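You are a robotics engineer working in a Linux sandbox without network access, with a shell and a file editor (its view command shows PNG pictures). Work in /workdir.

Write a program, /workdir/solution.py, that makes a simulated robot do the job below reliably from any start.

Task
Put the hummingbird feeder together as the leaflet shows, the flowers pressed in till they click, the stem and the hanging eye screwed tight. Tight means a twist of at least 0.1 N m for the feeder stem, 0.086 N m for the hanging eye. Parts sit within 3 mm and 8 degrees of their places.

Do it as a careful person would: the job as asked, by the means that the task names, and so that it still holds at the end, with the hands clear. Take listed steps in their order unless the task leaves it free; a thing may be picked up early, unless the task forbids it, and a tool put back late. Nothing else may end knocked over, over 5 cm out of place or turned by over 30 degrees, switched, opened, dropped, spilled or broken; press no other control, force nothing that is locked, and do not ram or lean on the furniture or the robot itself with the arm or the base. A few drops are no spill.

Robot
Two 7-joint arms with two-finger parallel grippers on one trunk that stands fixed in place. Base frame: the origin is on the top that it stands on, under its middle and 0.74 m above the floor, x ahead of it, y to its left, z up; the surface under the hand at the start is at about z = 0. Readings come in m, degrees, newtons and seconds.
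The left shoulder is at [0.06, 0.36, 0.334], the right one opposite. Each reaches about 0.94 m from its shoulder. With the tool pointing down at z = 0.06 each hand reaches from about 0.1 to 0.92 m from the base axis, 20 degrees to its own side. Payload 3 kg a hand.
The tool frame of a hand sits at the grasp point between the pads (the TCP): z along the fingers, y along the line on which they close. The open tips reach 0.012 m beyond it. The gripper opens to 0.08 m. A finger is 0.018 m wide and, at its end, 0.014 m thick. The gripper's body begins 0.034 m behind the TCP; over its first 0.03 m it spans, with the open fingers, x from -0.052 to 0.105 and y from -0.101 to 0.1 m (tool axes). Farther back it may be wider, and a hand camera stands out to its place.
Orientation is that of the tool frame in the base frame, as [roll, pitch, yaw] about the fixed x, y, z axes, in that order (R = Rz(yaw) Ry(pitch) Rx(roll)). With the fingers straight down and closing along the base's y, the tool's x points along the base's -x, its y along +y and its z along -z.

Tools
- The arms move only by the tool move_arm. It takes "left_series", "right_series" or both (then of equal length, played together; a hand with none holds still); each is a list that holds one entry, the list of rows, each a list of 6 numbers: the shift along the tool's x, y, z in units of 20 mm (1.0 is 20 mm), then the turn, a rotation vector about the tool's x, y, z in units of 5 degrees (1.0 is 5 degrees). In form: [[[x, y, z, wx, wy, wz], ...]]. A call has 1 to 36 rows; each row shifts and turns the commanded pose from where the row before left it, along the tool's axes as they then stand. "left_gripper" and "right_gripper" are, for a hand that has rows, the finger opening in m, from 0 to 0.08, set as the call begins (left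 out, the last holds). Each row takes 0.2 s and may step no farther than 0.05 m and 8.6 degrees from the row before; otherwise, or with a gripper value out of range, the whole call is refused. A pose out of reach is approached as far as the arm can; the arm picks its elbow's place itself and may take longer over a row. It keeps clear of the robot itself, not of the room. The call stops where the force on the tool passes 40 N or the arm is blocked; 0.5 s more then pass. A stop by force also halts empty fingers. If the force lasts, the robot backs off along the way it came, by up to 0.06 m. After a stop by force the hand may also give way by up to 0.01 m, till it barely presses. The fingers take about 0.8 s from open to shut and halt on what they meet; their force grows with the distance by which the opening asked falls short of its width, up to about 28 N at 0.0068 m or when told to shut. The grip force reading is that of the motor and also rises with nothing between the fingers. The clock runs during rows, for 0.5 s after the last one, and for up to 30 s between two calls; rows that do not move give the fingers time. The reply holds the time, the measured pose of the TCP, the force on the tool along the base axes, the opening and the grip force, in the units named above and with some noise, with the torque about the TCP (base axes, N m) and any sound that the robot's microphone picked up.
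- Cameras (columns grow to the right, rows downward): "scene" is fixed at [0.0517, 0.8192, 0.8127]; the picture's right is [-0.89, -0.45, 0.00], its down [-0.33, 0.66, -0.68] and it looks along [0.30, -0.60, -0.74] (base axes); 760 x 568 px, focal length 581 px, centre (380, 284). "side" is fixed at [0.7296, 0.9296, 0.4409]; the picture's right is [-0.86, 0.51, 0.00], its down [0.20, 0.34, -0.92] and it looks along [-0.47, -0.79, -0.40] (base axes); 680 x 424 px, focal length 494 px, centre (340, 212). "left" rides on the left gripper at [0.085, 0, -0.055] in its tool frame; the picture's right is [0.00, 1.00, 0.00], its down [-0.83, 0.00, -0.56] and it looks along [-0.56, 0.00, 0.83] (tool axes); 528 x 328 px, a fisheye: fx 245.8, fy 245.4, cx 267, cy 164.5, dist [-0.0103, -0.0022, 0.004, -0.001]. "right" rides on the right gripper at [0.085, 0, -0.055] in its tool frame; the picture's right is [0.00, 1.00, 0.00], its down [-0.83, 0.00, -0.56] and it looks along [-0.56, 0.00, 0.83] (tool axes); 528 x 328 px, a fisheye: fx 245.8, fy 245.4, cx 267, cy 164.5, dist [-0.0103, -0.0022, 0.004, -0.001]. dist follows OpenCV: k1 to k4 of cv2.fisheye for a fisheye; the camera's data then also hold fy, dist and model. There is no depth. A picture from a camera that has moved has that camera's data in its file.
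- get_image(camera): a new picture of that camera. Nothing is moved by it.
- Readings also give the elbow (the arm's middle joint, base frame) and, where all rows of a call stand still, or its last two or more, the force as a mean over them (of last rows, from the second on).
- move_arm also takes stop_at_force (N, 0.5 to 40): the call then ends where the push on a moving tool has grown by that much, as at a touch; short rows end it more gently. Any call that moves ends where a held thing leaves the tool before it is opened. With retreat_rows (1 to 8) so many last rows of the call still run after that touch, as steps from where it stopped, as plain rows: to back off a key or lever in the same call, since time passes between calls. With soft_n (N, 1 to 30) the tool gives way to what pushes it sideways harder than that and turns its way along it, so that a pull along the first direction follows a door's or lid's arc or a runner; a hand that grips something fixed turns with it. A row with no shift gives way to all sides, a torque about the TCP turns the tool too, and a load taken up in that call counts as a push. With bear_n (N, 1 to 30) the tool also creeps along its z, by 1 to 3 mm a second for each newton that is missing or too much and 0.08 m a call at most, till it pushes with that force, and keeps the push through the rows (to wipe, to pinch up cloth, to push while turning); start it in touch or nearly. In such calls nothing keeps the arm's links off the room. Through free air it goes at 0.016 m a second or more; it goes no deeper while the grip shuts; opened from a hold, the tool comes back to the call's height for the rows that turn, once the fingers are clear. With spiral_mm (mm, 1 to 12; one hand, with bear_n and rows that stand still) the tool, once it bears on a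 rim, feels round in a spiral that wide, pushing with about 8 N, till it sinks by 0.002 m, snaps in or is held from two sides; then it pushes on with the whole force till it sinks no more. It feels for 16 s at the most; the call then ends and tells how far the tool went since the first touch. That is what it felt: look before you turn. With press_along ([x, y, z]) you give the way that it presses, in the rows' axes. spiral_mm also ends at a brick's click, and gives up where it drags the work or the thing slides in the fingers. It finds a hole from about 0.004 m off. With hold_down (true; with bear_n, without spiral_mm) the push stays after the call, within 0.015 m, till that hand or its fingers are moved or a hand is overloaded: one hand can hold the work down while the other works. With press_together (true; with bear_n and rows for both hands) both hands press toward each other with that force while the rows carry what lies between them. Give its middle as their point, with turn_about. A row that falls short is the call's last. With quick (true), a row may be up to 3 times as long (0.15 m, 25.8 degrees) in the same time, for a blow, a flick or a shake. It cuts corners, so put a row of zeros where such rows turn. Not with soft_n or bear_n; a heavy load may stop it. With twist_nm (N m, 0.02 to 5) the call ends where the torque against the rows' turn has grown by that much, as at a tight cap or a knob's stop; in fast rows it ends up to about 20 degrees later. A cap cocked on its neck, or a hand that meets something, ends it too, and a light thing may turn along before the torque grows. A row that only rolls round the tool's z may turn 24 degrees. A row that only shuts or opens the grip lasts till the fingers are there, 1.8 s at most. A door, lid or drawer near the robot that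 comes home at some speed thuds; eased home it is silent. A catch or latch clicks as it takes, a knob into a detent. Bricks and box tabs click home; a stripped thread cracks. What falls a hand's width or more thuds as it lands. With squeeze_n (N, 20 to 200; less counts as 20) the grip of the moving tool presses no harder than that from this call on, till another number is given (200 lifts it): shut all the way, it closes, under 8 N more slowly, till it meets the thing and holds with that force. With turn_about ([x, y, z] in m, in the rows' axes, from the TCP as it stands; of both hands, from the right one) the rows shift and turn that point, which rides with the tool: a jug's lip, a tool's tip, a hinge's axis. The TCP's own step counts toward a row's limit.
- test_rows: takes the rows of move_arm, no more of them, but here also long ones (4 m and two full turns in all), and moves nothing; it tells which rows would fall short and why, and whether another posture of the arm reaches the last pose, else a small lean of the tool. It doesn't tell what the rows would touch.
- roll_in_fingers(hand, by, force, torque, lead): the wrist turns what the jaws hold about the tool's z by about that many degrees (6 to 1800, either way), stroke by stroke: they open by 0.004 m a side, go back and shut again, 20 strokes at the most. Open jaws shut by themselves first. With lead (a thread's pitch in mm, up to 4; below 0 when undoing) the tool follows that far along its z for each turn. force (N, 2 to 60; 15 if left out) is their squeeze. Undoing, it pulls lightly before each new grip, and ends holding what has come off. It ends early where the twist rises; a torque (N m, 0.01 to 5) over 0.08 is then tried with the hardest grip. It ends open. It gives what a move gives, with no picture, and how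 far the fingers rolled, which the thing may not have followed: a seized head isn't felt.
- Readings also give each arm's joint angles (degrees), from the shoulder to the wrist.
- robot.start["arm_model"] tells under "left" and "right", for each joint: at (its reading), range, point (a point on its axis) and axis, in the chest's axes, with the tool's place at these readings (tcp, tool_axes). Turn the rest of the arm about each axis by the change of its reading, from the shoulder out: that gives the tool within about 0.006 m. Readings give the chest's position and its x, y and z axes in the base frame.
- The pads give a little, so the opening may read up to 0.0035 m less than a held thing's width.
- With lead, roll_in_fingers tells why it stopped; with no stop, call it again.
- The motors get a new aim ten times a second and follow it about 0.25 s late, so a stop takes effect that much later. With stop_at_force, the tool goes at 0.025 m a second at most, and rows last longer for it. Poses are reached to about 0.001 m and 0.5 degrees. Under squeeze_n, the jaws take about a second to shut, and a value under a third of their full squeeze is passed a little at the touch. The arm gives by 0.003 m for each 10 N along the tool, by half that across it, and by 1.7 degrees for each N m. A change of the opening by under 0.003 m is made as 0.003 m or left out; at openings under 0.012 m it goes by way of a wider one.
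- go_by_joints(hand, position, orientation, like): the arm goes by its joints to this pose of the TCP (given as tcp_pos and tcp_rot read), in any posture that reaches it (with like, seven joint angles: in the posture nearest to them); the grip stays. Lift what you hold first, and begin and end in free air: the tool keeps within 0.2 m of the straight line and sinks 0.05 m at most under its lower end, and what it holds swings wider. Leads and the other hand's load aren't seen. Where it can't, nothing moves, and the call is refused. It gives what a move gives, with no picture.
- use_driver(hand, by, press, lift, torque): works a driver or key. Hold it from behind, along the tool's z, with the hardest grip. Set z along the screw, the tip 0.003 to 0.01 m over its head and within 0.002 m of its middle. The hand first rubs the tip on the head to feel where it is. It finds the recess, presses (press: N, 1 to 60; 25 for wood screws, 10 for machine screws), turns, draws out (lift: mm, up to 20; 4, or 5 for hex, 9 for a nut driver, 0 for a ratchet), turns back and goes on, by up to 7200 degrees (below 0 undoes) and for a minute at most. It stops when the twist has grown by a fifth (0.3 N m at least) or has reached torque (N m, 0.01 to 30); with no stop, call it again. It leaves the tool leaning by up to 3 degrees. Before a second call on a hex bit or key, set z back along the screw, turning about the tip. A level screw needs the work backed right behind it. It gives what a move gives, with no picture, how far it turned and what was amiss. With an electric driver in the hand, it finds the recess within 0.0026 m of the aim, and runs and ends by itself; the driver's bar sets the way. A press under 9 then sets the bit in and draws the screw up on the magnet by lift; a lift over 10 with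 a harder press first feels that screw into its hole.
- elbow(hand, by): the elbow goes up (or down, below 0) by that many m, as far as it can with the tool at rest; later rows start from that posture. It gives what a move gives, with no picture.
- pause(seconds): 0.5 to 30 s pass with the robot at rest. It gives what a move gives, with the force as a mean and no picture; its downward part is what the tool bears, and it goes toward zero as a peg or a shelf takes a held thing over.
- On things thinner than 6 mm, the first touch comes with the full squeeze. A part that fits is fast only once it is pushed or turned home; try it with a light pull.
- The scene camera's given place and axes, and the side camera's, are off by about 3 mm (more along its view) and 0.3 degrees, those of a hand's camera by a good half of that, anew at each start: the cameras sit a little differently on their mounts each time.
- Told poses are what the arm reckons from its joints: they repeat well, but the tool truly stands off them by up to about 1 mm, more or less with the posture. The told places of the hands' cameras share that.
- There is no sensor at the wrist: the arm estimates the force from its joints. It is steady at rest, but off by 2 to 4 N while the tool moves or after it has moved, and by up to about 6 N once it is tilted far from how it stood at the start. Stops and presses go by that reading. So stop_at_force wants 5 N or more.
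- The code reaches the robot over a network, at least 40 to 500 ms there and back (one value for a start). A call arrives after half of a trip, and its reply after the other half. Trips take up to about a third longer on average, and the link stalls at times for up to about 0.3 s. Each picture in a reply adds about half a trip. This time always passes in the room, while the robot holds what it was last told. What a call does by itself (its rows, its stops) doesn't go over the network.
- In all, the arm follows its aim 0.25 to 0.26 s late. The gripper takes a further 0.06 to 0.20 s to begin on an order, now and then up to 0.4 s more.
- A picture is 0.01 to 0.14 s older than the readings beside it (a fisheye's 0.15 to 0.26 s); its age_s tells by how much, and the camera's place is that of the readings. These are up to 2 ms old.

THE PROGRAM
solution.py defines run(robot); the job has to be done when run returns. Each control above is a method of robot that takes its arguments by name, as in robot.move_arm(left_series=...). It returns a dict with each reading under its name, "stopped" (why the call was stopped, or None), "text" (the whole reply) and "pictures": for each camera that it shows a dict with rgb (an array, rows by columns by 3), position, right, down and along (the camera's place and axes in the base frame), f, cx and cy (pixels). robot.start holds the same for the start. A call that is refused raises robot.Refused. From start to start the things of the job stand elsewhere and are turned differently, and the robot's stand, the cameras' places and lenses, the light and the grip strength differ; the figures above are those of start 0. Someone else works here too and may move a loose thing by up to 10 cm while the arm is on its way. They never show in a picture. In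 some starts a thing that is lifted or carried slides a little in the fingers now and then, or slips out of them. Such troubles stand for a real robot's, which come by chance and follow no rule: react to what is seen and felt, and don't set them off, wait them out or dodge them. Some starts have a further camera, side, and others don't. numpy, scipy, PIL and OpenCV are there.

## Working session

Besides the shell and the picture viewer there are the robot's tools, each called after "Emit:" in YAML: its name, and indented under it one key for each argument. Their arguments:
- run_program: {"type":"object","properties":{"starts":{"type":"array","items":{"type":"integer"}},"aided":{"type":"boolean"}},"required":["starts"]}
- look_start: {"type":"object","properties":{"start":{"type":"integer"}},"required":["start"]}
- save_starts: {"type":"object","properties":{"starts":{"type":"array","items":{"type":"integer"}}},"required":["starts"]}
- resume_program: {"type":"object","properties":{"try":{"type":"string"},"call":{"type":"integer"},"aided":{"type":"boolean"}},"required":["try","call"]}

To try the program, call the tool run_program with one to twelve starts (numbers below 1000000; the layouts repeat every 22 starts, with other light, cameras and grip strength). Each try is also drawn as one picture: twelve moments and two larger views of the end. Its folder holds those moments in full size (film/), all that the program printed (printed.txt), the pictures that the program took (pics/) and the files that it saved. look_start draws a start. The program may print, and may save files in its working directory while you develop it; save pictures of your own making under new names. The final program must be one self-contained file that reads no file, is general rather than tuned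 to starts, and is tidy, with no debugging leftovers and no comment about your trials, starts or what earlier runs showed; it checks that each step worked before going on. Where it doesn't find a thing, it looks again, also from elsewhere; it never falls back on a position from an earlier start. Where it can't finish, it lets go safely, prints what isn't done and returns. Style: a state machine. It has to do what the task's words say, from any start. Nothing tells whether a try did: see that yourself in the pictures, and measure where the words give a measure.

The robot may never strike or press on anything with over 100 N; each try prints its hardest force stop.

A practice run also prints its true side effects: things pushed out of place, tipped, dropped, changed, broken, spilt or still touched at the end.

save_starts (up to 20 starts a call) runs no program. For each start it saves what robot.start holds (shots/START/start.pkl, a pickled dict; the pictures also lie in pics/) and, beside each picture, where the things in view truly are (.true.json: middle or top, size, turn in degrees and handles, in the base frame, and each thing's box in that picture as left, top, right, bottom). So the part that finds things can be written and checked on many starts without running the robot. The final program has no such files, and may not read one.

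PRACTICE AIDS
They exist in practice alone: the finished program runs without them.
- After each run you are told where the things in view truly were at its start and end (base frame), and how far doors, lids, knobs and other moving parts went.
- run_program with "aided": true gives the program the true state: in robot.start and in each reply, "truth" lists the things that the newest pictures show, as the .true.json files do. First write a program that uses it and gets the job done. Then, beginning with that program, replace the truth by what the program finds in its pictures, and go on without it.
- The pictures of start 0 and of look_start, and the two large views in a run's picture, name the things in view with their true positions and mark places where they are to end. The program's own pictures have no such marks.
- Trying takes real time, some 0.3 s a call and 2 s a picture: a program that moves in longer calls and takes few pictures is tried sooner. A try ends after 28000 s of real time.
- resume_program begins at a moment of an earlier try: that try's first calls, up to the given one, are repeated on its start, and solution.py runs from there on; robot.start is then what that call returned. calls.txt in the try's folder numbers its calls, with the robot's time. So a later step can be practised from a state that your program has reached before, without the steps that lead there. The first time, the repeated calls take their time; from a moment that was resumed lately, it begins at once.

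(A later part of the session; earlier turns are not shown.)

```bash
cd /workdir; cat src/m_rig.py src/n_choose.py
```

```text
# --------------------------------------------------------------------------------------------
# The arms in the room: safe moves and looks
# --------------------------------------------------------------------------------------------

PARKING = {"left": (0.3, 0.58), "right": (0.3, -0.58)}


def overlook(x, y):
    """The tool pose whose camera looks down on this place from high up."""
    return shift(x, y, 0.46) @ turn(1, CAMERA_SLANT - 5) @ DOWN @ pose(-CAMERA_MOUNT[:3, 3])


class Load:
    """A thing in a hand, its pose in the tool frame, and the opening that held it at first."""

    def __init__(self, thing, T, width):
        self.thing, self.T, self.width = thing, T, width
        self.setbacks = 0

    def body(self):
        return self.thing.part.shape, self.T


class Rig:
    def __init__(self, robot):
        self.arms, self.world = Arms(robot), World()
        self.load = dict.fromkeys(HANDS)
        self.shunned = {hand: [] for hand in HANDS}
        self.parking = {}
        for hand in HANDS:
            options = postures(hand, overlook(*PARKING[hand]))
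            self.parking[hand] = Reach(options[np.argmin(posture_cost(options))], 0.0)

    def hand_bodies(self, hand):
        T, load = self.arms.tool(hand), self.load[hand]
        return hand_shapes(T, self.arms.opening(hand)) + (
            [(load.body()[0], T @ load.T)] if load else [])

    def space(self, hand, without=(), other_joints=None, other_opening=WIDE_OPEN):
        """The room for this arm, with the other one as it stands, or in the given posture."""
        other = OTHER[hand]
        if other_joints is None:
            other_joints, bodies = self.arms.joints(other), self.hand_bodies(other)
        else:
            bodies = hand_shapes(tool_pose(other, other_joints), other_opening)
        return Space(hand, self.world.obstacles(without), self.world.wall,
                     robot_balls(other, other_joints, WIDE_OPEN)[0], bodies)

    def own_space(self, hand, without=()):
        """The room for this arm once the other one is parked."""
        return self.space(hand, without, self.parking[OTHER[hand]].joints)

    def dislike(self, hand):
        """A cost for postures like those to which no way was found."""
        return lambda joints: sum(5.0 * (np.abs(joints - bad).max(axis=1) < 30)
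                                  for bad in self.shunned[hand])

    def reach(self, space, start, ends=(), opening=WIDE_OPEN, load=None, **options):
        return find_reach(space, self.arms.joints(space.hand), start, list(ends), opening, load,
                          self.dislike(space.hand), **options)

    def viewpoint(self, space, point, choices, screens, penalty=None):
        return find_view(space, self.arms.joints(space.hand), point, choices, screens, penalty,
                         self.dislike(space.hand))

    def try_travel(self, hand, reach):
        """Goes through free air to the posture of the reach; tells whether there was a way."""
        arms, load = self.arms, self.load[hand]
        if np.abs(reach.joints - arms.joints(hand)).max() < 1:
            return True
        refused = []
        while len(refused) < 4:
            route = find_route(self.space(hand), arms.joints(hand), reach.joints,
                               arms.opening(hand), load and load.body(), refused)
            if route is None:
                break
            for goal in route:
                leg = np.array([arms.joints(hand), goal])
                if not all(self.swing(hand, joints) for joints in short_legs(hand, *leg)):
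                    refused.append(leg)
                    break
            else:
                return True
        self.shunned[hand].append(reach.joints)
        return False

    def travel(self, hand, reach):
        if reach is None or not self.try_travel(hand, reach):
            raise Setback(f"the {hand} arm has no way for its next move")

    def swing(self, hand, joints):
        """Goes to the posture by the joints; tells whether the robot agreed to."""
        if not self.arms.swing(hand, joints):
            return False
        self.check_hold(hand)
        if self.arms.reply["stopped"]:
            raise Setback(f"the {hand} arm was stopped: {self.arms.reply['stopped']}")
        return True

    def check_hold(self, hand):
        load = self.load[hand]
        if load and self.arms.opening(hand) < min(0.4 * load.width, 2 * MM):
            self.load[hand] = None
            raise Setback(f"the {load.thing.part.name} has left the fingers")

    def is_parked(self, hand):
        return gap_between(self.arms.tool(hand), overlook(*PARKING[hand]))[0] < 0.01

    def park(self, hand):
        """Takes the arm out of the way; if the other one blocks it, that one goes first."""
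        if not self.is_parked(hand) and not self.try_travel(hand, self.parking[hand]):
            self.travel(OTHER[hand], self.parking[OTHER[hand]])
            self.travel(hand, self.parking[hand])

    def look(self, hand):
        """A picture of that hand's camera, taken at rest."""
        arms, other = self.arms, OTHER[hand]
        picture = arms.picture(hand)
        blockers = [(PALM_BODY, arms.tool(hand)), (PALM, arms.tool(other)), *FIXTURES,
                    *((FINGER_SHADOW, arms.tool(h) @ F)
                      for h in HANDS for F in finger_poses(arms.opening(h)))]
        balls = np.concatenate([robot_balls(h, arms.joints(h), WIDE_OPEN)[0] for h in HANDS])
        return View(picture, arms.tool(hand) @ arms.mount[hand], blockers, balls)


# --------------------------------------------------------------------------------------------
# Choosing grips, seats and meeting places
# --------------------------------------------------------------------------------------------

STANDOFF = 0.07
HOVER = 0.04
WITHDRAW = 0.045
MEETING_POINTS = [(0.44, 0.0, 0.33), (0.5, 0.0, 0.39)]


class Plan:
    """A hand, the posture in which it starts, its opening, and what else a move needs."""

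    def __init__(self, hand, reach, cost, opening, **more):
        self.hand, self.reach, self.cost, self.opening = hand, reach, cost, opening
        self.__dict__.update(more)


def openings(width):
    """The openings with which to come at something this wide, and their costs."""
    return [(round(min(width + 2 * slack * MM, WIDE_OPEN), 4), cost)
            for slack, cost in ((8, 0.0), (4.5, 0.15), (2.5, 0.45))]


def way_in(T):
    return np.array([T @ shift(z=-back) for back in (0, 0.012, 0.03)])


def own_gap(part, poses, opening):
    return shape_gap(carried(poses, hand_skin(round(opening, 4))), [(part.shape, np.eye(4))]).min()


@lru_cache(maxsize=None)
def is_sound(part, grip):
    """Whether the fingers get to this grip and shut without meeting the part elsewhere."""
    return (own_gap(part, way_in(grip.T), openings(grip.width)[-1][0]) > 0
            and own_gap(part, grip.T, grip.width + 1.2 * MM) > 0)


def pinches(thing):
    """Grips from all sides above that catch whatever of the part comes between the pads."""
    shape, found = thing.part.shape, []
    cloud = apply(thing.T, shape.cloud)
    cores = [shape.middle] + [max(shape.solids, key=lambda solid: solid.volume).middle]
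    leans = [(0, 0), (-22, 0), (22, 0), (-40, 0), (0, -14), (0, 14), (-25, -14), (-25, 14)]
    for core, yaw, (pitch, roll) in product(cores, range(0, 360, 15), leans):
        T = pose(apply(thing.T, core)) @ turn(2, yaw) @ turn(1, pitch) @ turn(0, roll) @ DOWN
        tips = apply(T, [(x, y, 0.012) for x in (-0.009, 0.009) for y in (-0.032, 0.032)])
        T = T @ shift(z=min(0, (tips[:, 2].min() - cloud[:, 2].min() - 2 * MM) / -T[2, 2]))
        local = apply(inv(T), cloud)
        local = local[(np.abs(local[:, 0]) < 9.5 * MM) & (local[:, 2] < 12 * MM)]
        if len(local) < 30:
            continue
        low, high = local[:, 1].min(), local[:, 1].max()
        a, b = (local[np.abs(local[:, 1] - y) < 0.5 * MM].mean(axis=0) for y in (low, high))
        skew = angle(b - a, (0, 1, 0))
        if skew < 35 and max(a[2], b[2]) < 10 * MM and high - low < 0.06:
            found.append(Grip(inv(thing.T) @ T @ shift(y=(low + high) / 2), round(high - low, 3),
                              0.02 * skew + 30 * max(abs(a[0]), abs(b[0])), False, 3 * MM))
    return found


def make_room(space, thing, grip):
    """The grip as it can be taken where the thing lies, as (added cost, grip, opening), or None."""
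    last, narrowest = grip.backed(grip.spare), openings(grip.width)[-1][0]
    if space.hand_gap([thing.T @ last.T], narrowest)[0] < 0 or not is_sound(thing.part, grip):
        return None
    variants = [(grip.backed(by), opening, cost) for opening, cost in openings(grip.width)
                for by in np.linspace(0, grip.spare, 4)]
    for variant, opening, cost in sorted(variants, key=lambda v: v[0].cost + v[2]):
        gap = space.hand_gap(way_in(thing.T @ variant.T), opening).min()
        if gap > 1.0 * MM:
            return variant.cost - grip.cost + cost + 80 * max(0.004 - gap, 0), variant, opening
    return None


def ranked_grips(thing, candidates):
    """The grips from above as (cost, cost of the best posture, hand, grip), the handiest first."""
    found = []
    for grip in candidates:
        T = thing.T @ grip.T
        if T[2, 2] < -0.3 and apply(T, PALM.corners)[:, 2].min() > 0:
            cost = grip.cost + 0.3 * (angle(T[:3, 2], -UP) / 45) ** 2
            found += [(cost, posture_cost(postures(hand, T, step=10)).min(initial=np.inf), hand, grip)
                      for hand in HANDS]
    return sorted((option for option in found if option[1] < np.inf),
                  key=lambda option: option[0] + 2 * option[1])


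def lifted(T, rise=0.07):
    return moved(T, UP * rise)


def plan_fetch(rig, step, thing):
    """The best way to take the thing: to seat it at once, or else to hand it over, or else to
    lay it down in the open. The plan's onward tells which."""
    spaces = {hand: rig.own_space(hand, [thing]) for hand in HANDS}
    ways = [(plan_seat, lambda: [grip for grip in thing.part.grips if grip.fitting], 6)]
    if thing.T[2, 2] < 0.5 or not thing.small:
        ways.append((plan_meeting, lambda: thing.part.grips, 2))
    if thing.small:
        ways.append((plan_laying, lambda: thing.part.grips + pinches(thing), 4))
    on_feeder = np.linalg.norm((thing.centre - rig.world.basin[:3, 3])[:2]) < 0.02
    best, rise = None, max(0.07, on_feeder * (step.depth + 0.02))
    for number, (onward, candidates, enough) in enumerate(ways):
        tried = 0
        for cost, posture, hand, grip in ranked_grips(thing, candidates()):
            cost += 3 * number
            if tried > (enough if best and best.cost < 6 + 3 * number else 30) or (
                    best and cost + 2 * posture + 0.8 > best.cost):
                break
            room = make_room(spaces[hand], thing, grip)
            if room is None:
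                continue
            cost, grip, opening = cost + room[0], *room[1:]
            T = thing.T @ grip.T
            reach = rig.reach(spaces[hand], T @ shift(z=-STANDOFF), [T, lifted(T, rise)])
            if reach is None or (best and cost + reach.cost + 0.5 > best.cost):
                continue
            tried += 1
            then = onward(rig, step, hand, Load(thing, inv(grip.T), grip.width))
            if then and (best is None or cost + reach.cost + then.cost < best.cost):
                best = Plan(hand, reach, cost + reach.cost + then.cost, opening, grip=grip,
                            onward=onward, rise=rise)
        if best and best.cost < 6 + 3 * number:
            break
    return best


def release_pose(rig, step, seat, load, space):
    """How far above its seat the part has to be let go, and with which opening; None if the
    hand finds no room there."""
    for slide in np.arange(0, step.part.slide + MM, 3 * MM):
        T = moved(seat @ inv(load.T), UP * slide)
        for opening, cost in openings(load.width)[1:]:
            gap = space.hand_gap(way_in(T), opening).min()
            if gap > 0.3 * MM and space.hand_gap([T], round(load.width, 4))[0] > 0.3 * MM:
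                return slide, opening, cost + 25 * slide + 40 * max(0.004 - gap, 0)
    return None


def plan_seat(rig, step, hand, load):
    """The best free place and spin at which this hand can seat its load."""
    world, space = rig.world, rig.own_space(hand, [load.thing])
    base = world.base(step)
    places = [place @ spin for place in world.free_places(step) for spin in step.spins]
    natural = turn(2, heading(base[:2, 3] - sided(hand, pose(SHOULDER))[:2, 3])) @ DOWN
    places.sort(key=lambda place: gap_between(base @ place @ inv(load.T), natural)[1])
    best, tried = None, 0
    for place in places[::max(1, len(places) // 24)]:
        release = release_pose(rig, step, base @ place, load, space)
        if release is None:
            continue
        slide, opening, cost = release
        T = base @ place @ inv(load.T)
        end = moved(T, UP * slide)
        reach = rig.reach(space, moved(T, UP * (step.depth + HOVER)),
                          [end, end @ shift(z=-WITHDRAW)], load.width, load.body())
        if reach:
            tried += 1
            if best is None or cost + reach.cost < best.cost:
                best = Plan(hand, reach, cost + reach.cost, opening, place=place, slide=slide)
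            if tried > 3:
                break
    return best


def second_grips(load):
    """The fitting grips that another hand can take on a held part, as (cost, grip, opening)."""
    part, found = load.thing.part, []
    first = inv(load.T)
    loose = round(load.width + 9 * MM, 4)
    holder = hand_shapes(first, load.width) + [
        body for T in way_in(first) for body in hand_shapes(T, loose)]
    for grip in sorted(part.grips, key=lambda grip: grip.cost):
        if grip.fitting and angle(grip.T[:3, 2], first[:3, 2]) > 60 and grip.cost < 0.2:
            grip, opening = grip.backed(1 * MM), openings(grip.width)[1][0]
            gap = shape_gap(carried(way_in(grip.T), hand_skin(opening)), holder).min()
            if gap > 1.0 * MM and shape_gap(carried(grip.T, PALM_BALLS), holder) > -0.01:
                found.append((grip.cost + 100 * max(0.004 - gap, 0), grip, opening))
    return sorted(found, key=lambda option: option[0])


def plan_meeting(rig, step, giver, load):
    """Where both hands meet, and how the other one takes the part so that it can seat it."""
    taker, best, tried = OTHER[giver], None, 0
    spaces = {hand: rig.own_space(hand, [load.thing]) for hand in HANDS}
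    across = np.array([0.0, 1.0 if giver == "right" else -1.0, 0.0])
    for cost, grip, opening in second_grips(load)[:12]:
        seat = plan_seat(rig, step, taker, Load(load.thing, inv(grip.T), grip.width))
        if seat is None:
            continue
        first, second = inv(load.T)[:3, 2], grip.T[:3, 2]
        pair = frame(grip.T[:3, 3], first - second, first + second + 1e-3 * grip.T[:3, 0])
        for point, swing in product(MEETING_POINTS, range(0, 360, 45)):
            if abs(wrap(swing - 45)) > 45 and angle(first, second) < 140:
                continue
            part_pose = frame(point, across, turn(1, -swing)[:3, :3] @ -UP) @ inv(pair)
            give, take = part_pose @ inv(load.T), part_pose @ grip.T
            giving = rig.reach(spaces[giver], give, [give @ shift(z=-STANDOFF)], load.width,
                               load.body(), least=0.015)
            if giving is None or (best and cost + seat.cost + giving.cost > best.cost):
                continue
            space = rig.space(taker, [load.thing], giving.joints, load.width)
            taking = rig.reach(space, take @ shift(z=-STANDOFF), [take], opening)
            total = taking and cost + seat.cost + giving.cost + taking.cost
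            if taking and (best is None or total < best.cost):
                best = Plan(taker, taking, total, opening, grip=grip, giving=giving)
        tried += 1
        if best and tried > 1:
            break
    return best


def plan_laying(rig, step, hand, load):
    """A place in the open where this hand can lay its load down."""
    world, space, shape = rig.world, rig.own_space(hand, [load.thing]), load.thing.part.shape
    xy = np.mgrid[0.2:0.56:0.03, world.ends[0] + 0.12:world.ends[1] - 0.12:0.03].reshape(2, -1).T
    room = np.full(len(xy), 0.07)
    for body, T in FIXTURES + space.obstacles:
        for z, needed in ((0.01, shape.radius), (0.07, 0.08)):
            points = np.column_stack([xy, np.full(len(xy), z)])
            room = np.minimum(room, body.distance(apply(inv(T), points)) - needed)
    shoulder = sided(hand, pose(SHOULDER))[:2, 3]
    costs = (30 * (0.07 - room) + 4 * np.abs(np.linalg.norm(xy - shoulder, axis=1) - 0.45)
             + np.linalg.norm(xy - load.thing.centre[:2], axis=1))
    as_taken = load.thing.T @ inv(load.T)
    for index, attitude in product(np.argsort(costs)[:8], (as_taken, DOWN)):
        if room[index] < 5 * MM:
            continue
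        for spin in (0, 90, -90, 180):
            T = turn(2, heading(xy[index] - shoulder) + spin - heading(-attitude[:3, 0])) @ attitude
            T = moved(T, np.append(xy[index] - apply(T @ load.T, shape.middle)[:2], 0))
            opening = openings(load.width)[1][0]
            lowest = min(apply(T @ load.T, shape.corners)[:, 2].min(),
                         apply(T, hand_skin(opening)[:, :3])[:, 2].min() - 2 * MM)
            T = moved(T, UP * (1.5 * MM - lowest))
            reach = space.hand_gap(way_in(T), opening).min() > 0 and rig.reach(
                space, lifted(T), [T, T @ shift(z=-WITHDRAW)], load.width, load.body())
            if reach and reach.cost < 3:
                return Plan(hand, reach, reach.cost, opening, T=T)
    return None
```

```bash
cd /workdir; cat src/h_find.py src/i_world.py
```

```text
# --------------------------------------------------------------------------------------------
# Finding things in the pictures
# --------------------------------------------------------------------------------------------

CELL = 0.004
FLAT = (20, 20, 0.3, 0.1, 0.1, 15)


class Chart:
    """What several views show on a level over the table, as a map with x down and y across."""

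    def __init__(self, views, blockers=(), low=(-0.08, -1.0), high=(0.84, 1.0)):
        self.views = views
        self.xy = np.stack(np.meshgrid(*(np.arange(a, b, CELL) for a, b in zip(low, high)),
                                       indexing="ij"), axis=-1)
        self.open = [view.open_to_table(blockers) for view in views]
        self.valid = np.ones(self.xy.shape[:2], bool)

    def points(self, z):
        return np.dstack([self.xy, np.broadcast_to(z, self.valid.shape)])

    def map(self, cue, z, thinnest=1):
        """The cue on that level; lines thinner than so many pixels are left out."""
        points, total, weights = self.points(z), 0.0, 0.03
        for view, open_sight in zip(self.views, self.open):
            image = cv2.morphologyEx(view.cue(cue), cv2.MORPH_OPEN, np.ones((thinnest, thinnest)))
            uv, rays = view.project(points), unit(points - view.eye)
            weight = sample(open_sight, uv) * view.inside(uv) * rays[..., 2] ** 6
            total, weights = total + weight * sample(image, uv), weights + weight
        return (total / weights * self.valid).astype(np.float32)

    def covered(self, shape, T, z, margin):
        return shape.distance(apply(inv(T), self.points(z))) < margin

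    def area(self, image, middle, radius):
        """How many mm² of the map are filled within the radius."""
        return image[np.linalg.norm(self.xy - middle[:2], axis=2) < radius].sum() * (CELL / MM) ** 2

    def spots(self, image, z, radius, least=110):
        """The middles of the patches in the map that have at least so many mm²."""
        image, points = ramp(image, 0.2, 0.7), self.points(z)
        found = []
        while True:
            smooth = cv2.GaussianBlur(image, (0, 0), 0.4 * radius / CELL)
            middle = points[np.unravel_index(np.argmax(smooth), smooth.shape)]
            for _ in range(3):
                if self.area(image, middle, radius) < least:
                    return found
                near = np.linalg.norm(self.xy - middle[:2], axis=2) < radius
                middle = np.average(points[near], axis=0, weights=image[near])
            image[np.linalg.norm(self.xy - middle[:2], axis=2) < radius + CELL] = 0
            found.append(middle)

    def best_match(self, image, *zones):
        """Where the map agrees best with zones of (weight, test of the offsets x and y in mm)."""
        x, y = np.mgrid[-70:71, -70:71] * CELL / MM
        kernel = sum(weight * test(x, y) / test(x, y).sum() for weight, test in zones)
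        score = cv2.filter2D(image, -1, kernel, borderType=cv2.BORDER_CONSTANT)
        best = np.unravel_index(np.argmax(score), score.shape)
        return self.xy[best], score[best]


def ring(inner, outer):
    return lambda x, y: (np.hypot(x, y) >= inner) & (np.hypot(x, y) < outer)


def strip(near, far, inner, outer):
    return lambda x, y: (x >= near) & (x < far) & (np.abs(y) >= inner) & (np.abs(y) < outer)


def nearest_views(views, point, count=3):
    seeing = [view for view in views if view.seen(point[None])[0]]
    return sorted(seeing, key=lambda view: np.linalg.norm(view.eye - point))[:count]


def best_fit(shape, guesses, views, blockers=(), sigma=FLAT):
    views = nearest_views(views, apply(guesses[0], shape.middle)) or views
    fits = [refine([Fit(shape, T, sigma)], views, blockers, slack=1) for T in guesses]
    return max(fits, key=lambda fit: fit.support)


def table_ends(chart):
    """The y at which the robot's own table ends on either side."""
    rows = (chart.xy[:, 0, 0] > 0.1) & (chart.xy[:, 0, 0] < 0.68)
    wood = chart.map("wood", 0)[rows].mean(axis=0) + chart.map("red", 0)[rows].mean(axis=0)
    ys = chart.xy[0, :, 1]
    gaps = ys[(wood < 0.3) & (np.abs(ys) > 0.42) & (
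        chart.map("green", 0)[rows].mean(axis=0) < 0.1)]
    return max(gaps[gaps < 0], default=-1.0), min(gaps[gaps > 0], default=1.0)


def find_leaflet(chart):
    far = chart.xy[..., 0] > 0.4
    xy, score = chart.best_match(
        chart.map("pale", 0.005) * far, (1, strip(5, 60, 0, 210)), (-0.7, strip(-35, -5, 0, 210)),
        (-0.3, strip(0, 40, 225, 275)))
    if score > 0.4:
        return best_fit(LEAFLET, [pose((*xy, 0)) @ turn(2, a) for a in (-4, 0, 4)], chart.views)
    return None


def find_block(chart):
    green = chart.map("green", BLOCK_TOP * MM) > 0.5
    labels, _ = ndimage.label(ndimage.binary_opening(green, iterations=2))
    sizes = np.bincount(labels.ravel())[1:]
    if sizes.max(initial=0) * CELL ** 2 < 0.02:
        return None
    xy, (a, b), yaw = cv2.minAreaRect(chart.xy[labels == np.argmax(sizes) + 1].astype(np.float32))
    return best_fit(BLOCK, [pose((*xy, 0)) @ turn(2, yaw + 90 * (a > b))], chart.views)


def find_basin(chart, blockers=()):
    pale = chart.map("pale", SOCKET_TOP * MM)
    red = cv2.dilate(chart.map("red", GUARD_TOP * MM), np.ones((7, 7)))
    xy, score = chart.best_match(pale - 2 * red, (0.3, ring(0, 25)), (0.7, ring(25, 70)),
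                                 (-1, ring(80, 105)))
    return fit_basin(chart, xy, blockers) if score > 0.3 else None


def fit_basin(chart, xy, blockers):
    """The basin round this middle; the four sockets tell how it is turned."""
    image = chart.map("pale", SOCKET_TOP * MM) + chart.map("red", SOCKET_TOP * MM)
    x, y = np.moveaxis((chart.xy - xy) / MM, 2, 0)
    sockets = np.sum((image * np.exp(4j * np.arctan2(y, x)))[ring(83, 99)(x, y)])
    yaw = np.degrees(np.angle(sockets)) / 4
    return best_fit(BASIN, [pose((*xy, 0)) @ turn(2, yaw + a) for a in (-4, 4)], chart.views,
                    blockers)


def find_cover(chart, z):
    xy, score = chart.best_match(chart.map("red", z + COVER_PLATE * MM), (1, ring(0, 74)),
                                 (-0.5, ring(80, 100)))
    return best_fit(COVER, [pose((*xy, z))], chart.views) if score > 0.5 else None


def find_guard(chart, blockers):
    red, pale = chart.map("red", 0.043), chart.map("pale", 0.012)
    xy, score = chart.best_match(red + 0.5 * cv2.blur(pale, (25, 25)) * (red > 0.3),
                                 (1, ring(0, 14)), (-1, ring(20, 40)))
    return best_fit(GUARD, [pose((*xy, 0))], chart.views, blockers) if score > 0.5 else None


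def find_standing_stem(chart, floor, blockers):
    """The stem shows at the same spot on all the levels of its height, and its shaft is brass
    from wherever it is seen."""
    image = np.mean([cv2.dilate(chart.map("brass", z), np.ones((2, 2)))
                     for z in np.arange(0.04, 0.125, 0.012)], axis=0)
    image, fits = cv2.blur(image, (2, 2)), []
    for _ in range(3):
        xy = chart.xy[np.unravel_index(np.argmax(image), image.shape)]
        image[np.linalg.norm(chart.xy - xy, axis=2) < 0.02] = 0
        fit = best_fit(STEM, [pose((*xy, floor(xy)))], chart.views, blockers, (20, 20, 1, 2, 2, 1))
        shaft = apply(fit.T, np.outer(np.arange(40, 90, 3) * MM, UP))
        fit.score = np.mean(np.concatenate([[0.0], *(
            sample(view.cue("brass"), view.project(shaft)[None])[0][view.seen(shaft, blockers)]
            for view in chart.views)]))
        fits.append(fit)
    fit = max(fits, key=lambda fit: fit.score)
    return fit if fit.score > 0.5 else None


class Patch:
    """The pixels round a point, on a square grid across the line of sight: what speaks for the
    part being there (up to 1) and what against (down to -1)."""

    def __init__(self, view, centre, wanted, cell, half, blockers):
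        self.view, self.blockers, self.cell = view, blockers, cell
        self.axes = frame(centre, centre - view.eye, view.camera[:3, 1])[:3, :3]
        self.distance = np.linalg.norm(centre - view.eye)
        grid = np.mgrid[-half:half, -half:half].reshape(2, -1).T + 0.5
        self.points = centre + grid * cell @ self.axes[:, :2].T
        uv = view.project(self.points)
        self.colour = sample(view.cue(wanted.cue), uv[None])[0]
        alike = [(shape, T) for shape, T in blockers if shape.colour == wanted.colour]
        telling = view.seen(view.eye + 2 * (self.points - view.eye) * 0.6, alike)
        against = np.where(view.seen(self.points, blockers), 1.0, 0.15)
        self.evidence = np.where(telling, self.colour - (1 - self.colour) * against, -0.1)

    def rate(self, shape, T):
        """The evidence within the visible outline in mm², and that outline's area."""
        eye = apply(inv(T), self.view.eye)
        rays = apply(inv(T), self.points) - eye
        depth = np.min([solid.entry(eye, rays) for solid in shape.solids], axis=0)
        met = np.flatnonzero(np.isfinite(depth))
        hits = apply(T, eye + rays[met] * depth[met, None] * 0.995)
        met = met[self.view.seen(hits, self.blockers)]
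        return np.array([self.evidence[met].sum(), len(met)]) * (self.cell / MM) ** 2


def hole_contrast(shape, T, views, blockers=(), most=1):
    """From -1 where the holes that should show are missing to 1 where they are plainly dark."""
    contrasts = []
    for view in views:
        for cue, points, outward in shape.contours(apply(inv(T), view.eye))[1:]:
            points, outward = apply(T, points), outward @ T[:3, :3].T
            seen = view.seen(points, blockers)
            if seen.sum() > 4:
                inner, outer = (sample(view.cue(cue), view.project(
                    points[seen] + side * 1.5 * MM * outward[seen])[None]) for side in (-1, 1))
                contrasts.append(np.clip(np.mean(inner - outer) / 0.2 - 1, -1, most))
    return np.mean(contrasts) if contrasts else 0.0


def rough_poses(part, centre, views, blockers, ground, count):
    """The poses whose outlines match the colour near this point best, as different as can be."""
    half, play = 16, 7
    number = np.arange(len(part.turns))
    total, rows, aims = np.zeros(len(number)), [], []
    for view in views:
        patch = Patch(view, centre, part.shape, part.cell, half + play, blockers)
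        p = part.dots @ (np.swapaxes(part.turns, 1, 2) @ patch.axes.astype(np.float32))
        cells = p[..., :2] / (part.cell * (1 + p[..., 2:] / patch.distance)) * 0.95 + half
        cells = np.clip(cells.astype(int), 0, 2 * half - 1)
        outline = np.zeros((len(number), 4 * half * half), np.float32)
        outline[number[:, None], cells[..., 0] * 2 * half + cells[..., 1]] = 1
        windows = np.lib.stride_tricks.sliding_window_view(
            patch.evidence.reshape(2 * (half + play), -1).astype(np.float32), (2 * half,) * 2)
        scores = outline @ windows.reshape(-1, 4 * half * half).T
        total += scores.max(axis=1)
        rows += list(patch.axes.T[:2])
        aims += list((np.array(np.divmod(scores.argmax(axis=1), 2 * play + 1)) - play) * part.cell)
    lowest = (part.turns[:, 2] @ (part.shape.corners - part.shape.middle).T).min(axis=1)
    rows, aims = np.array(rows + [0.25 * UP]), np.array(aims + [0.25 * (ground - lowest - centre[2])])
    offsets = np.linalg.lstsq(rows, aims, rcond=None)[0]
    total -= 2 * np.minimum(np.sum((rows @ offsets - aims) ** 2, axis=0) / part.cell ** 2, 9)
    found = []
    for _ in range(count):
        best = np.argmax(total)
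        if np.isinf(total[best]):
            break
        R = part.turns[best].astype(float)
        found.append(pose(centre + offsets[:, best] - R @ part.shape.middle,
                          Rotation.from_matrix(R).as_matrix()))
        alike = angle(part.turns[:, :, 2], R[:, 2]) < 25
        if part.period > 90:
            alike &= np.abs(wrap(angle(part.turns[:, :, 0], R[:, 0]), part.period)) < 25
        total[alike] = -np.inf
    return found


def appraise(fit, part, views, blockers):
    """Gives the fit its score, by which it compares with others, and its share of true colour."""
    centre = apply(fit.T, part.shape.middle)
    rates = np.array([Patch(view, centre, part.shape, part.cell / 2, 32, blockers).rate(
        part.shape, fit.T) for view in views])
    fit.purities = rates[:, 0] / np.maximum(rates[:, 1], 1)
    fit.score = (rates[:, 0].mean() * (0.5 + 0.5 * fit.support)
                 + 30 * hole_contrast(part.shape, fit.T, views, blockers))
    return fit


def find_pose(part, centre, views, blockers, ground, count=5):
    """The best pose of this part near the point, however it lies."""
    guesses = rough_poses(part, centre, views, blockers, ground, count)
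    if len(part.twists):
        T = refine([Fit(part.shape, guesses[0])], views, blockers).T
        about = pose(part.shape.middle)
        guesses = sorted((T @ about @ twist @ inv(about) for twist in part.twists),
                         key=lambda T: -hole_contrast(part.shape, T, views, blockers, 9))[:2]
    fits = [refine([Fit(part.shape, T, (8, 8, 8, 20, 20, 20))], views, blockers, (5, 5, 3, 3, 2, 2))
            for T in guesses]
    return max((appraise(fit, part, views, blockers) for fit in fits), key=lambda fit: fit.score)


# --------------------------------------------------------------------------------------------
# What is known about the table
# --------------------------------------------------------------------------------------------

SMALL_PARTS = {"red": ((PERCHES,), 30 * MM), "brass": ((FLOWERS, EYES), 21 * MM),
               "teal": ((BEADS,), 18 * MM), "green": ((MOATS,), 34 * MM)}
LUMP = Shape("dark", [lathe([(30, -12), (30, 28)], 10)], spacing=20)
UNSEEN = Shape("dark", [box((130, 800), (-1000, 1000), (0, 160)), Solid(
    [(x, y, z) for y in (-1000, 1000) for x, z in ((520, 0), (640, 270), (800, 270), (800, 0))])],
    spacing=300)
NEXT_TABLE = Shape("dark", [box((-300, 900), (0, 600), (0, 250))], spacing=300)


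class Thing:
    """A part at a pose, or, unless posed, just a patch of colour that may be one of some kinds."""

    def __init__(self, kinds, T, posed=True):
        self.kinds, self.T, self.posed = kinds, T, posed

    @property
    def part(self):
        return self.kinds[0]

    @property
    def centre(self):
        return apply(self.T, self.part.shape.middle) if self.posed else self.T[:3, 3]

    @property
    def small(self):
        return self.part not in (COVERS, GUARDS, STEMS)

    def body(self):
        return self.part.shape if self.posed else LUMP, self.T


class World:
    """The poses of the leaflet, the block and the basin, the loose parts and the seated ones."""

    def __init__(self):
        self.leaflet = self.block = self.basin = None
        self.ends = None
        self.loose, self.seated = [], []

    @property
    def wall(self):
        return 0.76 if self.leaflet is None else self.leaflet[0, 3] + LEAFLET_DEPTH * MM + 0.01

    def count(self, part):
        return sum(thing.part is part for thing in self.seated)

    def base(self, step):
        """The pose of what the part of this step goes on."""
        return next(T for shape, T in self.feeder() if shape is step.base)

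    def feeder(self):
        return [(BASIN, self.basin)] + [thing.body() for thing in self.seated]

    def free_places(self, step):
        taken = [thing.T[:3, 3] for thing in self.seated if thing.part is step.part]
        return [place for place in step.places if all(
            np.linalg.norm(apply(self.base(step), place[:3, 3]) - p) > 0.02 for p in taken)]

    def seat(self, thing, step):
        """Counts the loose thing as seated if it lies in one of the step's free places."""
        for place, spin in product(self.free_places(step), step.spins):
            seat = self.base(step) @ place @ spin
            off = inv(seat) @ thing.T
            if step.spins is ANY_SPIN:
                seat = seat @ turn(2, heading(off[:, 0]))
            apart = apply(thing.T, step.part.shape.middle) - apply(seat, step.part.shape.middle)
            if np.linalg.norm(apart) < 3 * MM and gap_between(seat, thing.T)[1] < 8:
                thing.T = seat
                self.loose.remove(thing)
                self.seated.append(thing)
                return True
        return False

    def known(self, without=()):
        """The (shape, pose) of everything whose pose is known."""
        fixed = [(LEAFLET, self.leaflet), (BLOCK, self.block), (BASIN, self.basin)]
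        return [(shape, T) for shape, T in fixed if T is not None and shape not in without] + [
            thing.body() for thing in self.seated + self.loose
            if thing.posed and thing not in without]

    def obstacles(self, without=()):
        found = self.known(without) + [thing.body() for thing in self.loose
                                       if not thing.posed and thing not in without]
        if self.ends is None:
            return found + [(UNSEEN, np.eye(4))]
        return found + [(NEXT_TABLE, shift(y=self.ends[0] - 0.7)),
                        (NEXT_TABLE, shift(y=self.ends[1] + 0.1))]

    def ground(self, xy):
        """The height of what a loose part lies on at these places."""
        points = np.concatenate([xy, np.full(np.shape(xy)[:-1] + (1,), 0.01)], axis=-1)
        z = np.zeros(points.shape[:-1])
        if self.block is not None:
            z[BLOCK.distance(apply(inv(self.block), points)) < 0] = BLOCK_TOP * MM
        if self.count(COVERS):
            z[np.linalg.norm(xy - self.basin[:2, 3], axis=-1) < 0.076] = (
                BASIN_RIM + COVER_PLATE) * MM
        return z

    def move_feeder(self, D):
        self.basin = D @ self.basin
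        for thing in self.seated:
            thing.T = D @ thing.T

    def chart(self, views, colour=None, without=(), **region):
        """A chart of the robot's own table, without the leaflet and the known things of a colour."""
        hidden = [(shape, T) for shape, T in self.known(without)
                  if shape.colour == colour or shape is LEAFLET]
        chart = Chart(views, hidden, **region)
        chart.valid = (chart.xy[..., 1] > self.ends[0]) & (chart.xy[..., 1] < self.ends[1])
        for shape, T in hidden:
            if shape in (LEAFLET, BLOCK, COVER):
                chart.valid &= ~chart.covered(shape, T, T[2, 3] + 2 * MM, 8 * MM)
        return chart

    def survey(self, views, wanted):
        """Finds everything anew in views of the whole table. Of the large parts, only the wanted
        ones are looked for."""
        self.loose, self.leaflet, self.block = [], None, None
        self.ends = table_ends(Chart(views))
        chart = self.chart(views)
        self.leaflet, self.block = (fit.T if fit else None
                                    for fit in (find_leaflet(chart), find_block(chart)))
        chart = self.chart(views)
        self.locate_feeder(chart)
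        if COVERS in wanted:
            self.add(COVERS, find_cover(chart, 0))
        if GUARDS in wanted:
            self.add(GUARDS, find_guard(self.chart(views, "red"), self.known()))
        if STEMS in wanted:
            self.add(STEMS, find_standing_stem(self.chart(views, "brass"), lambda xy: 6 * MM * (
                self.ground(xy) > 0), self.known()))
        self.restock(views)

    def add(self, part, fit):
        if fit:
            self.loose.append(Thing((part,), fit.T))

    def locate_feeder(self, chart):
        if self.count(COVERS):
            cover = find_cover(chart, BASIN_RIM * MM)
            fit = cover and fit_basin(chart, cover.T[:2, 3], [(COVER, cover.T)])
        else:
            fit = find_basin(chart)
        if not fit:
            raise Setback("the basin is not to be seen")
        if self.basin is None:
            self.basin = fit.T
        else:
            T = min((fit.T @ Q for Q in QUARTERS), key=lambda T: gap_between(T, self.basin)[1])
            self.move_feeder(T @ inv(self.basin))

    def restock(self, views, middle=None, radius=0.13):
        """Lists the patches of colour that no known thing explains, all over the table or round
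        a point, and strikes off the small things that are plainly gone."""
        region = {} if middle is None else dict(low=middle[:2] - radius - 0.04,
                                                high=middle[:2] + radius + 0.04)

        def within(point):
            return middle is None or np.linalg.norm((point - middle)[:2]) < radius

        for colour, (kinds, size) in SMALL_PARTS.items():
            small = [thing for thing in self.loose if thing.part in kinds and within(thing.centre)]
            chart = self.chart(views, colour, small, **region)
            z = self.ground(chart.xy) + 0.012
            image = chart.map(colour, z, 3)
            for thing in small:
                if chart.area(image, thing.centre, 0.7 * size) < 25 and all(
                        view.seen(thing.centre[None], self.known([thing]))[0] for view in views):
                    self.loose.remove(thing)
            listed = [thing for thing in self.loose if thing.part in kinds]
            for spot in filter(within, chart.spots(image, z, size)):
                if all(np.linalg.norm((thing.centre - spot)[:2]) > size for thing in listed):
                    self.loose.append(Thing(kinds, pose(spot), posed=False))
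                    continue
                thing = min(listed, key=lambda thing: np.linalg.norm((thing.centre - spot)[:2]))
                if not thing.posed:
                    thing.T = pose(spot)

    def identify(self, thing, views):
        """Finds out what the thing is and how it lies; tells whether the views show that well."""
        blockers = self.known([thing])
        ground = float(self.ground(thing.centre[:2]))
        fits = [find_pose(part, thing.centre, views, blockers, ground) for part in thing.kinds]
        fit, part = max(zip(fits, thing.kinds), key=lambda pair: pair[0].score * pair[0].support)
        if fit.support < 0.4 or fit.purities.mean() < 0.3:
            return False
        thing.kinds, thing.T, thing.posed = (part,), self.rested(part, fit.T), True
        return True

    def rested(self, part, T):
        """The pose, made level and set on the ground if it is nearly so."""
        about = pose(part.shape.middle)
        if part is BEADS and T[2, 2] < 0:
            T = T @ about @ FLIP @ inv(about)
        if angle(T[:3, 2], UP * np.sign(T[2, 2])) < 5 and part not in (PERCHES, STEMS):
            T = frame(apply(T, part.shape.middle), UP * np.sign(T[2, 2]), T[:3, 1]) @ inv(about)
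        corners = apply(T, part.shape.corners)
        lowest = corners[np.argmin(corners[:, 2])]
        drop = lowest[2] - self.ground(lowest[:2])
        return moved(T, -UP * drop) if abs(drop) < 3 * MM else T
```

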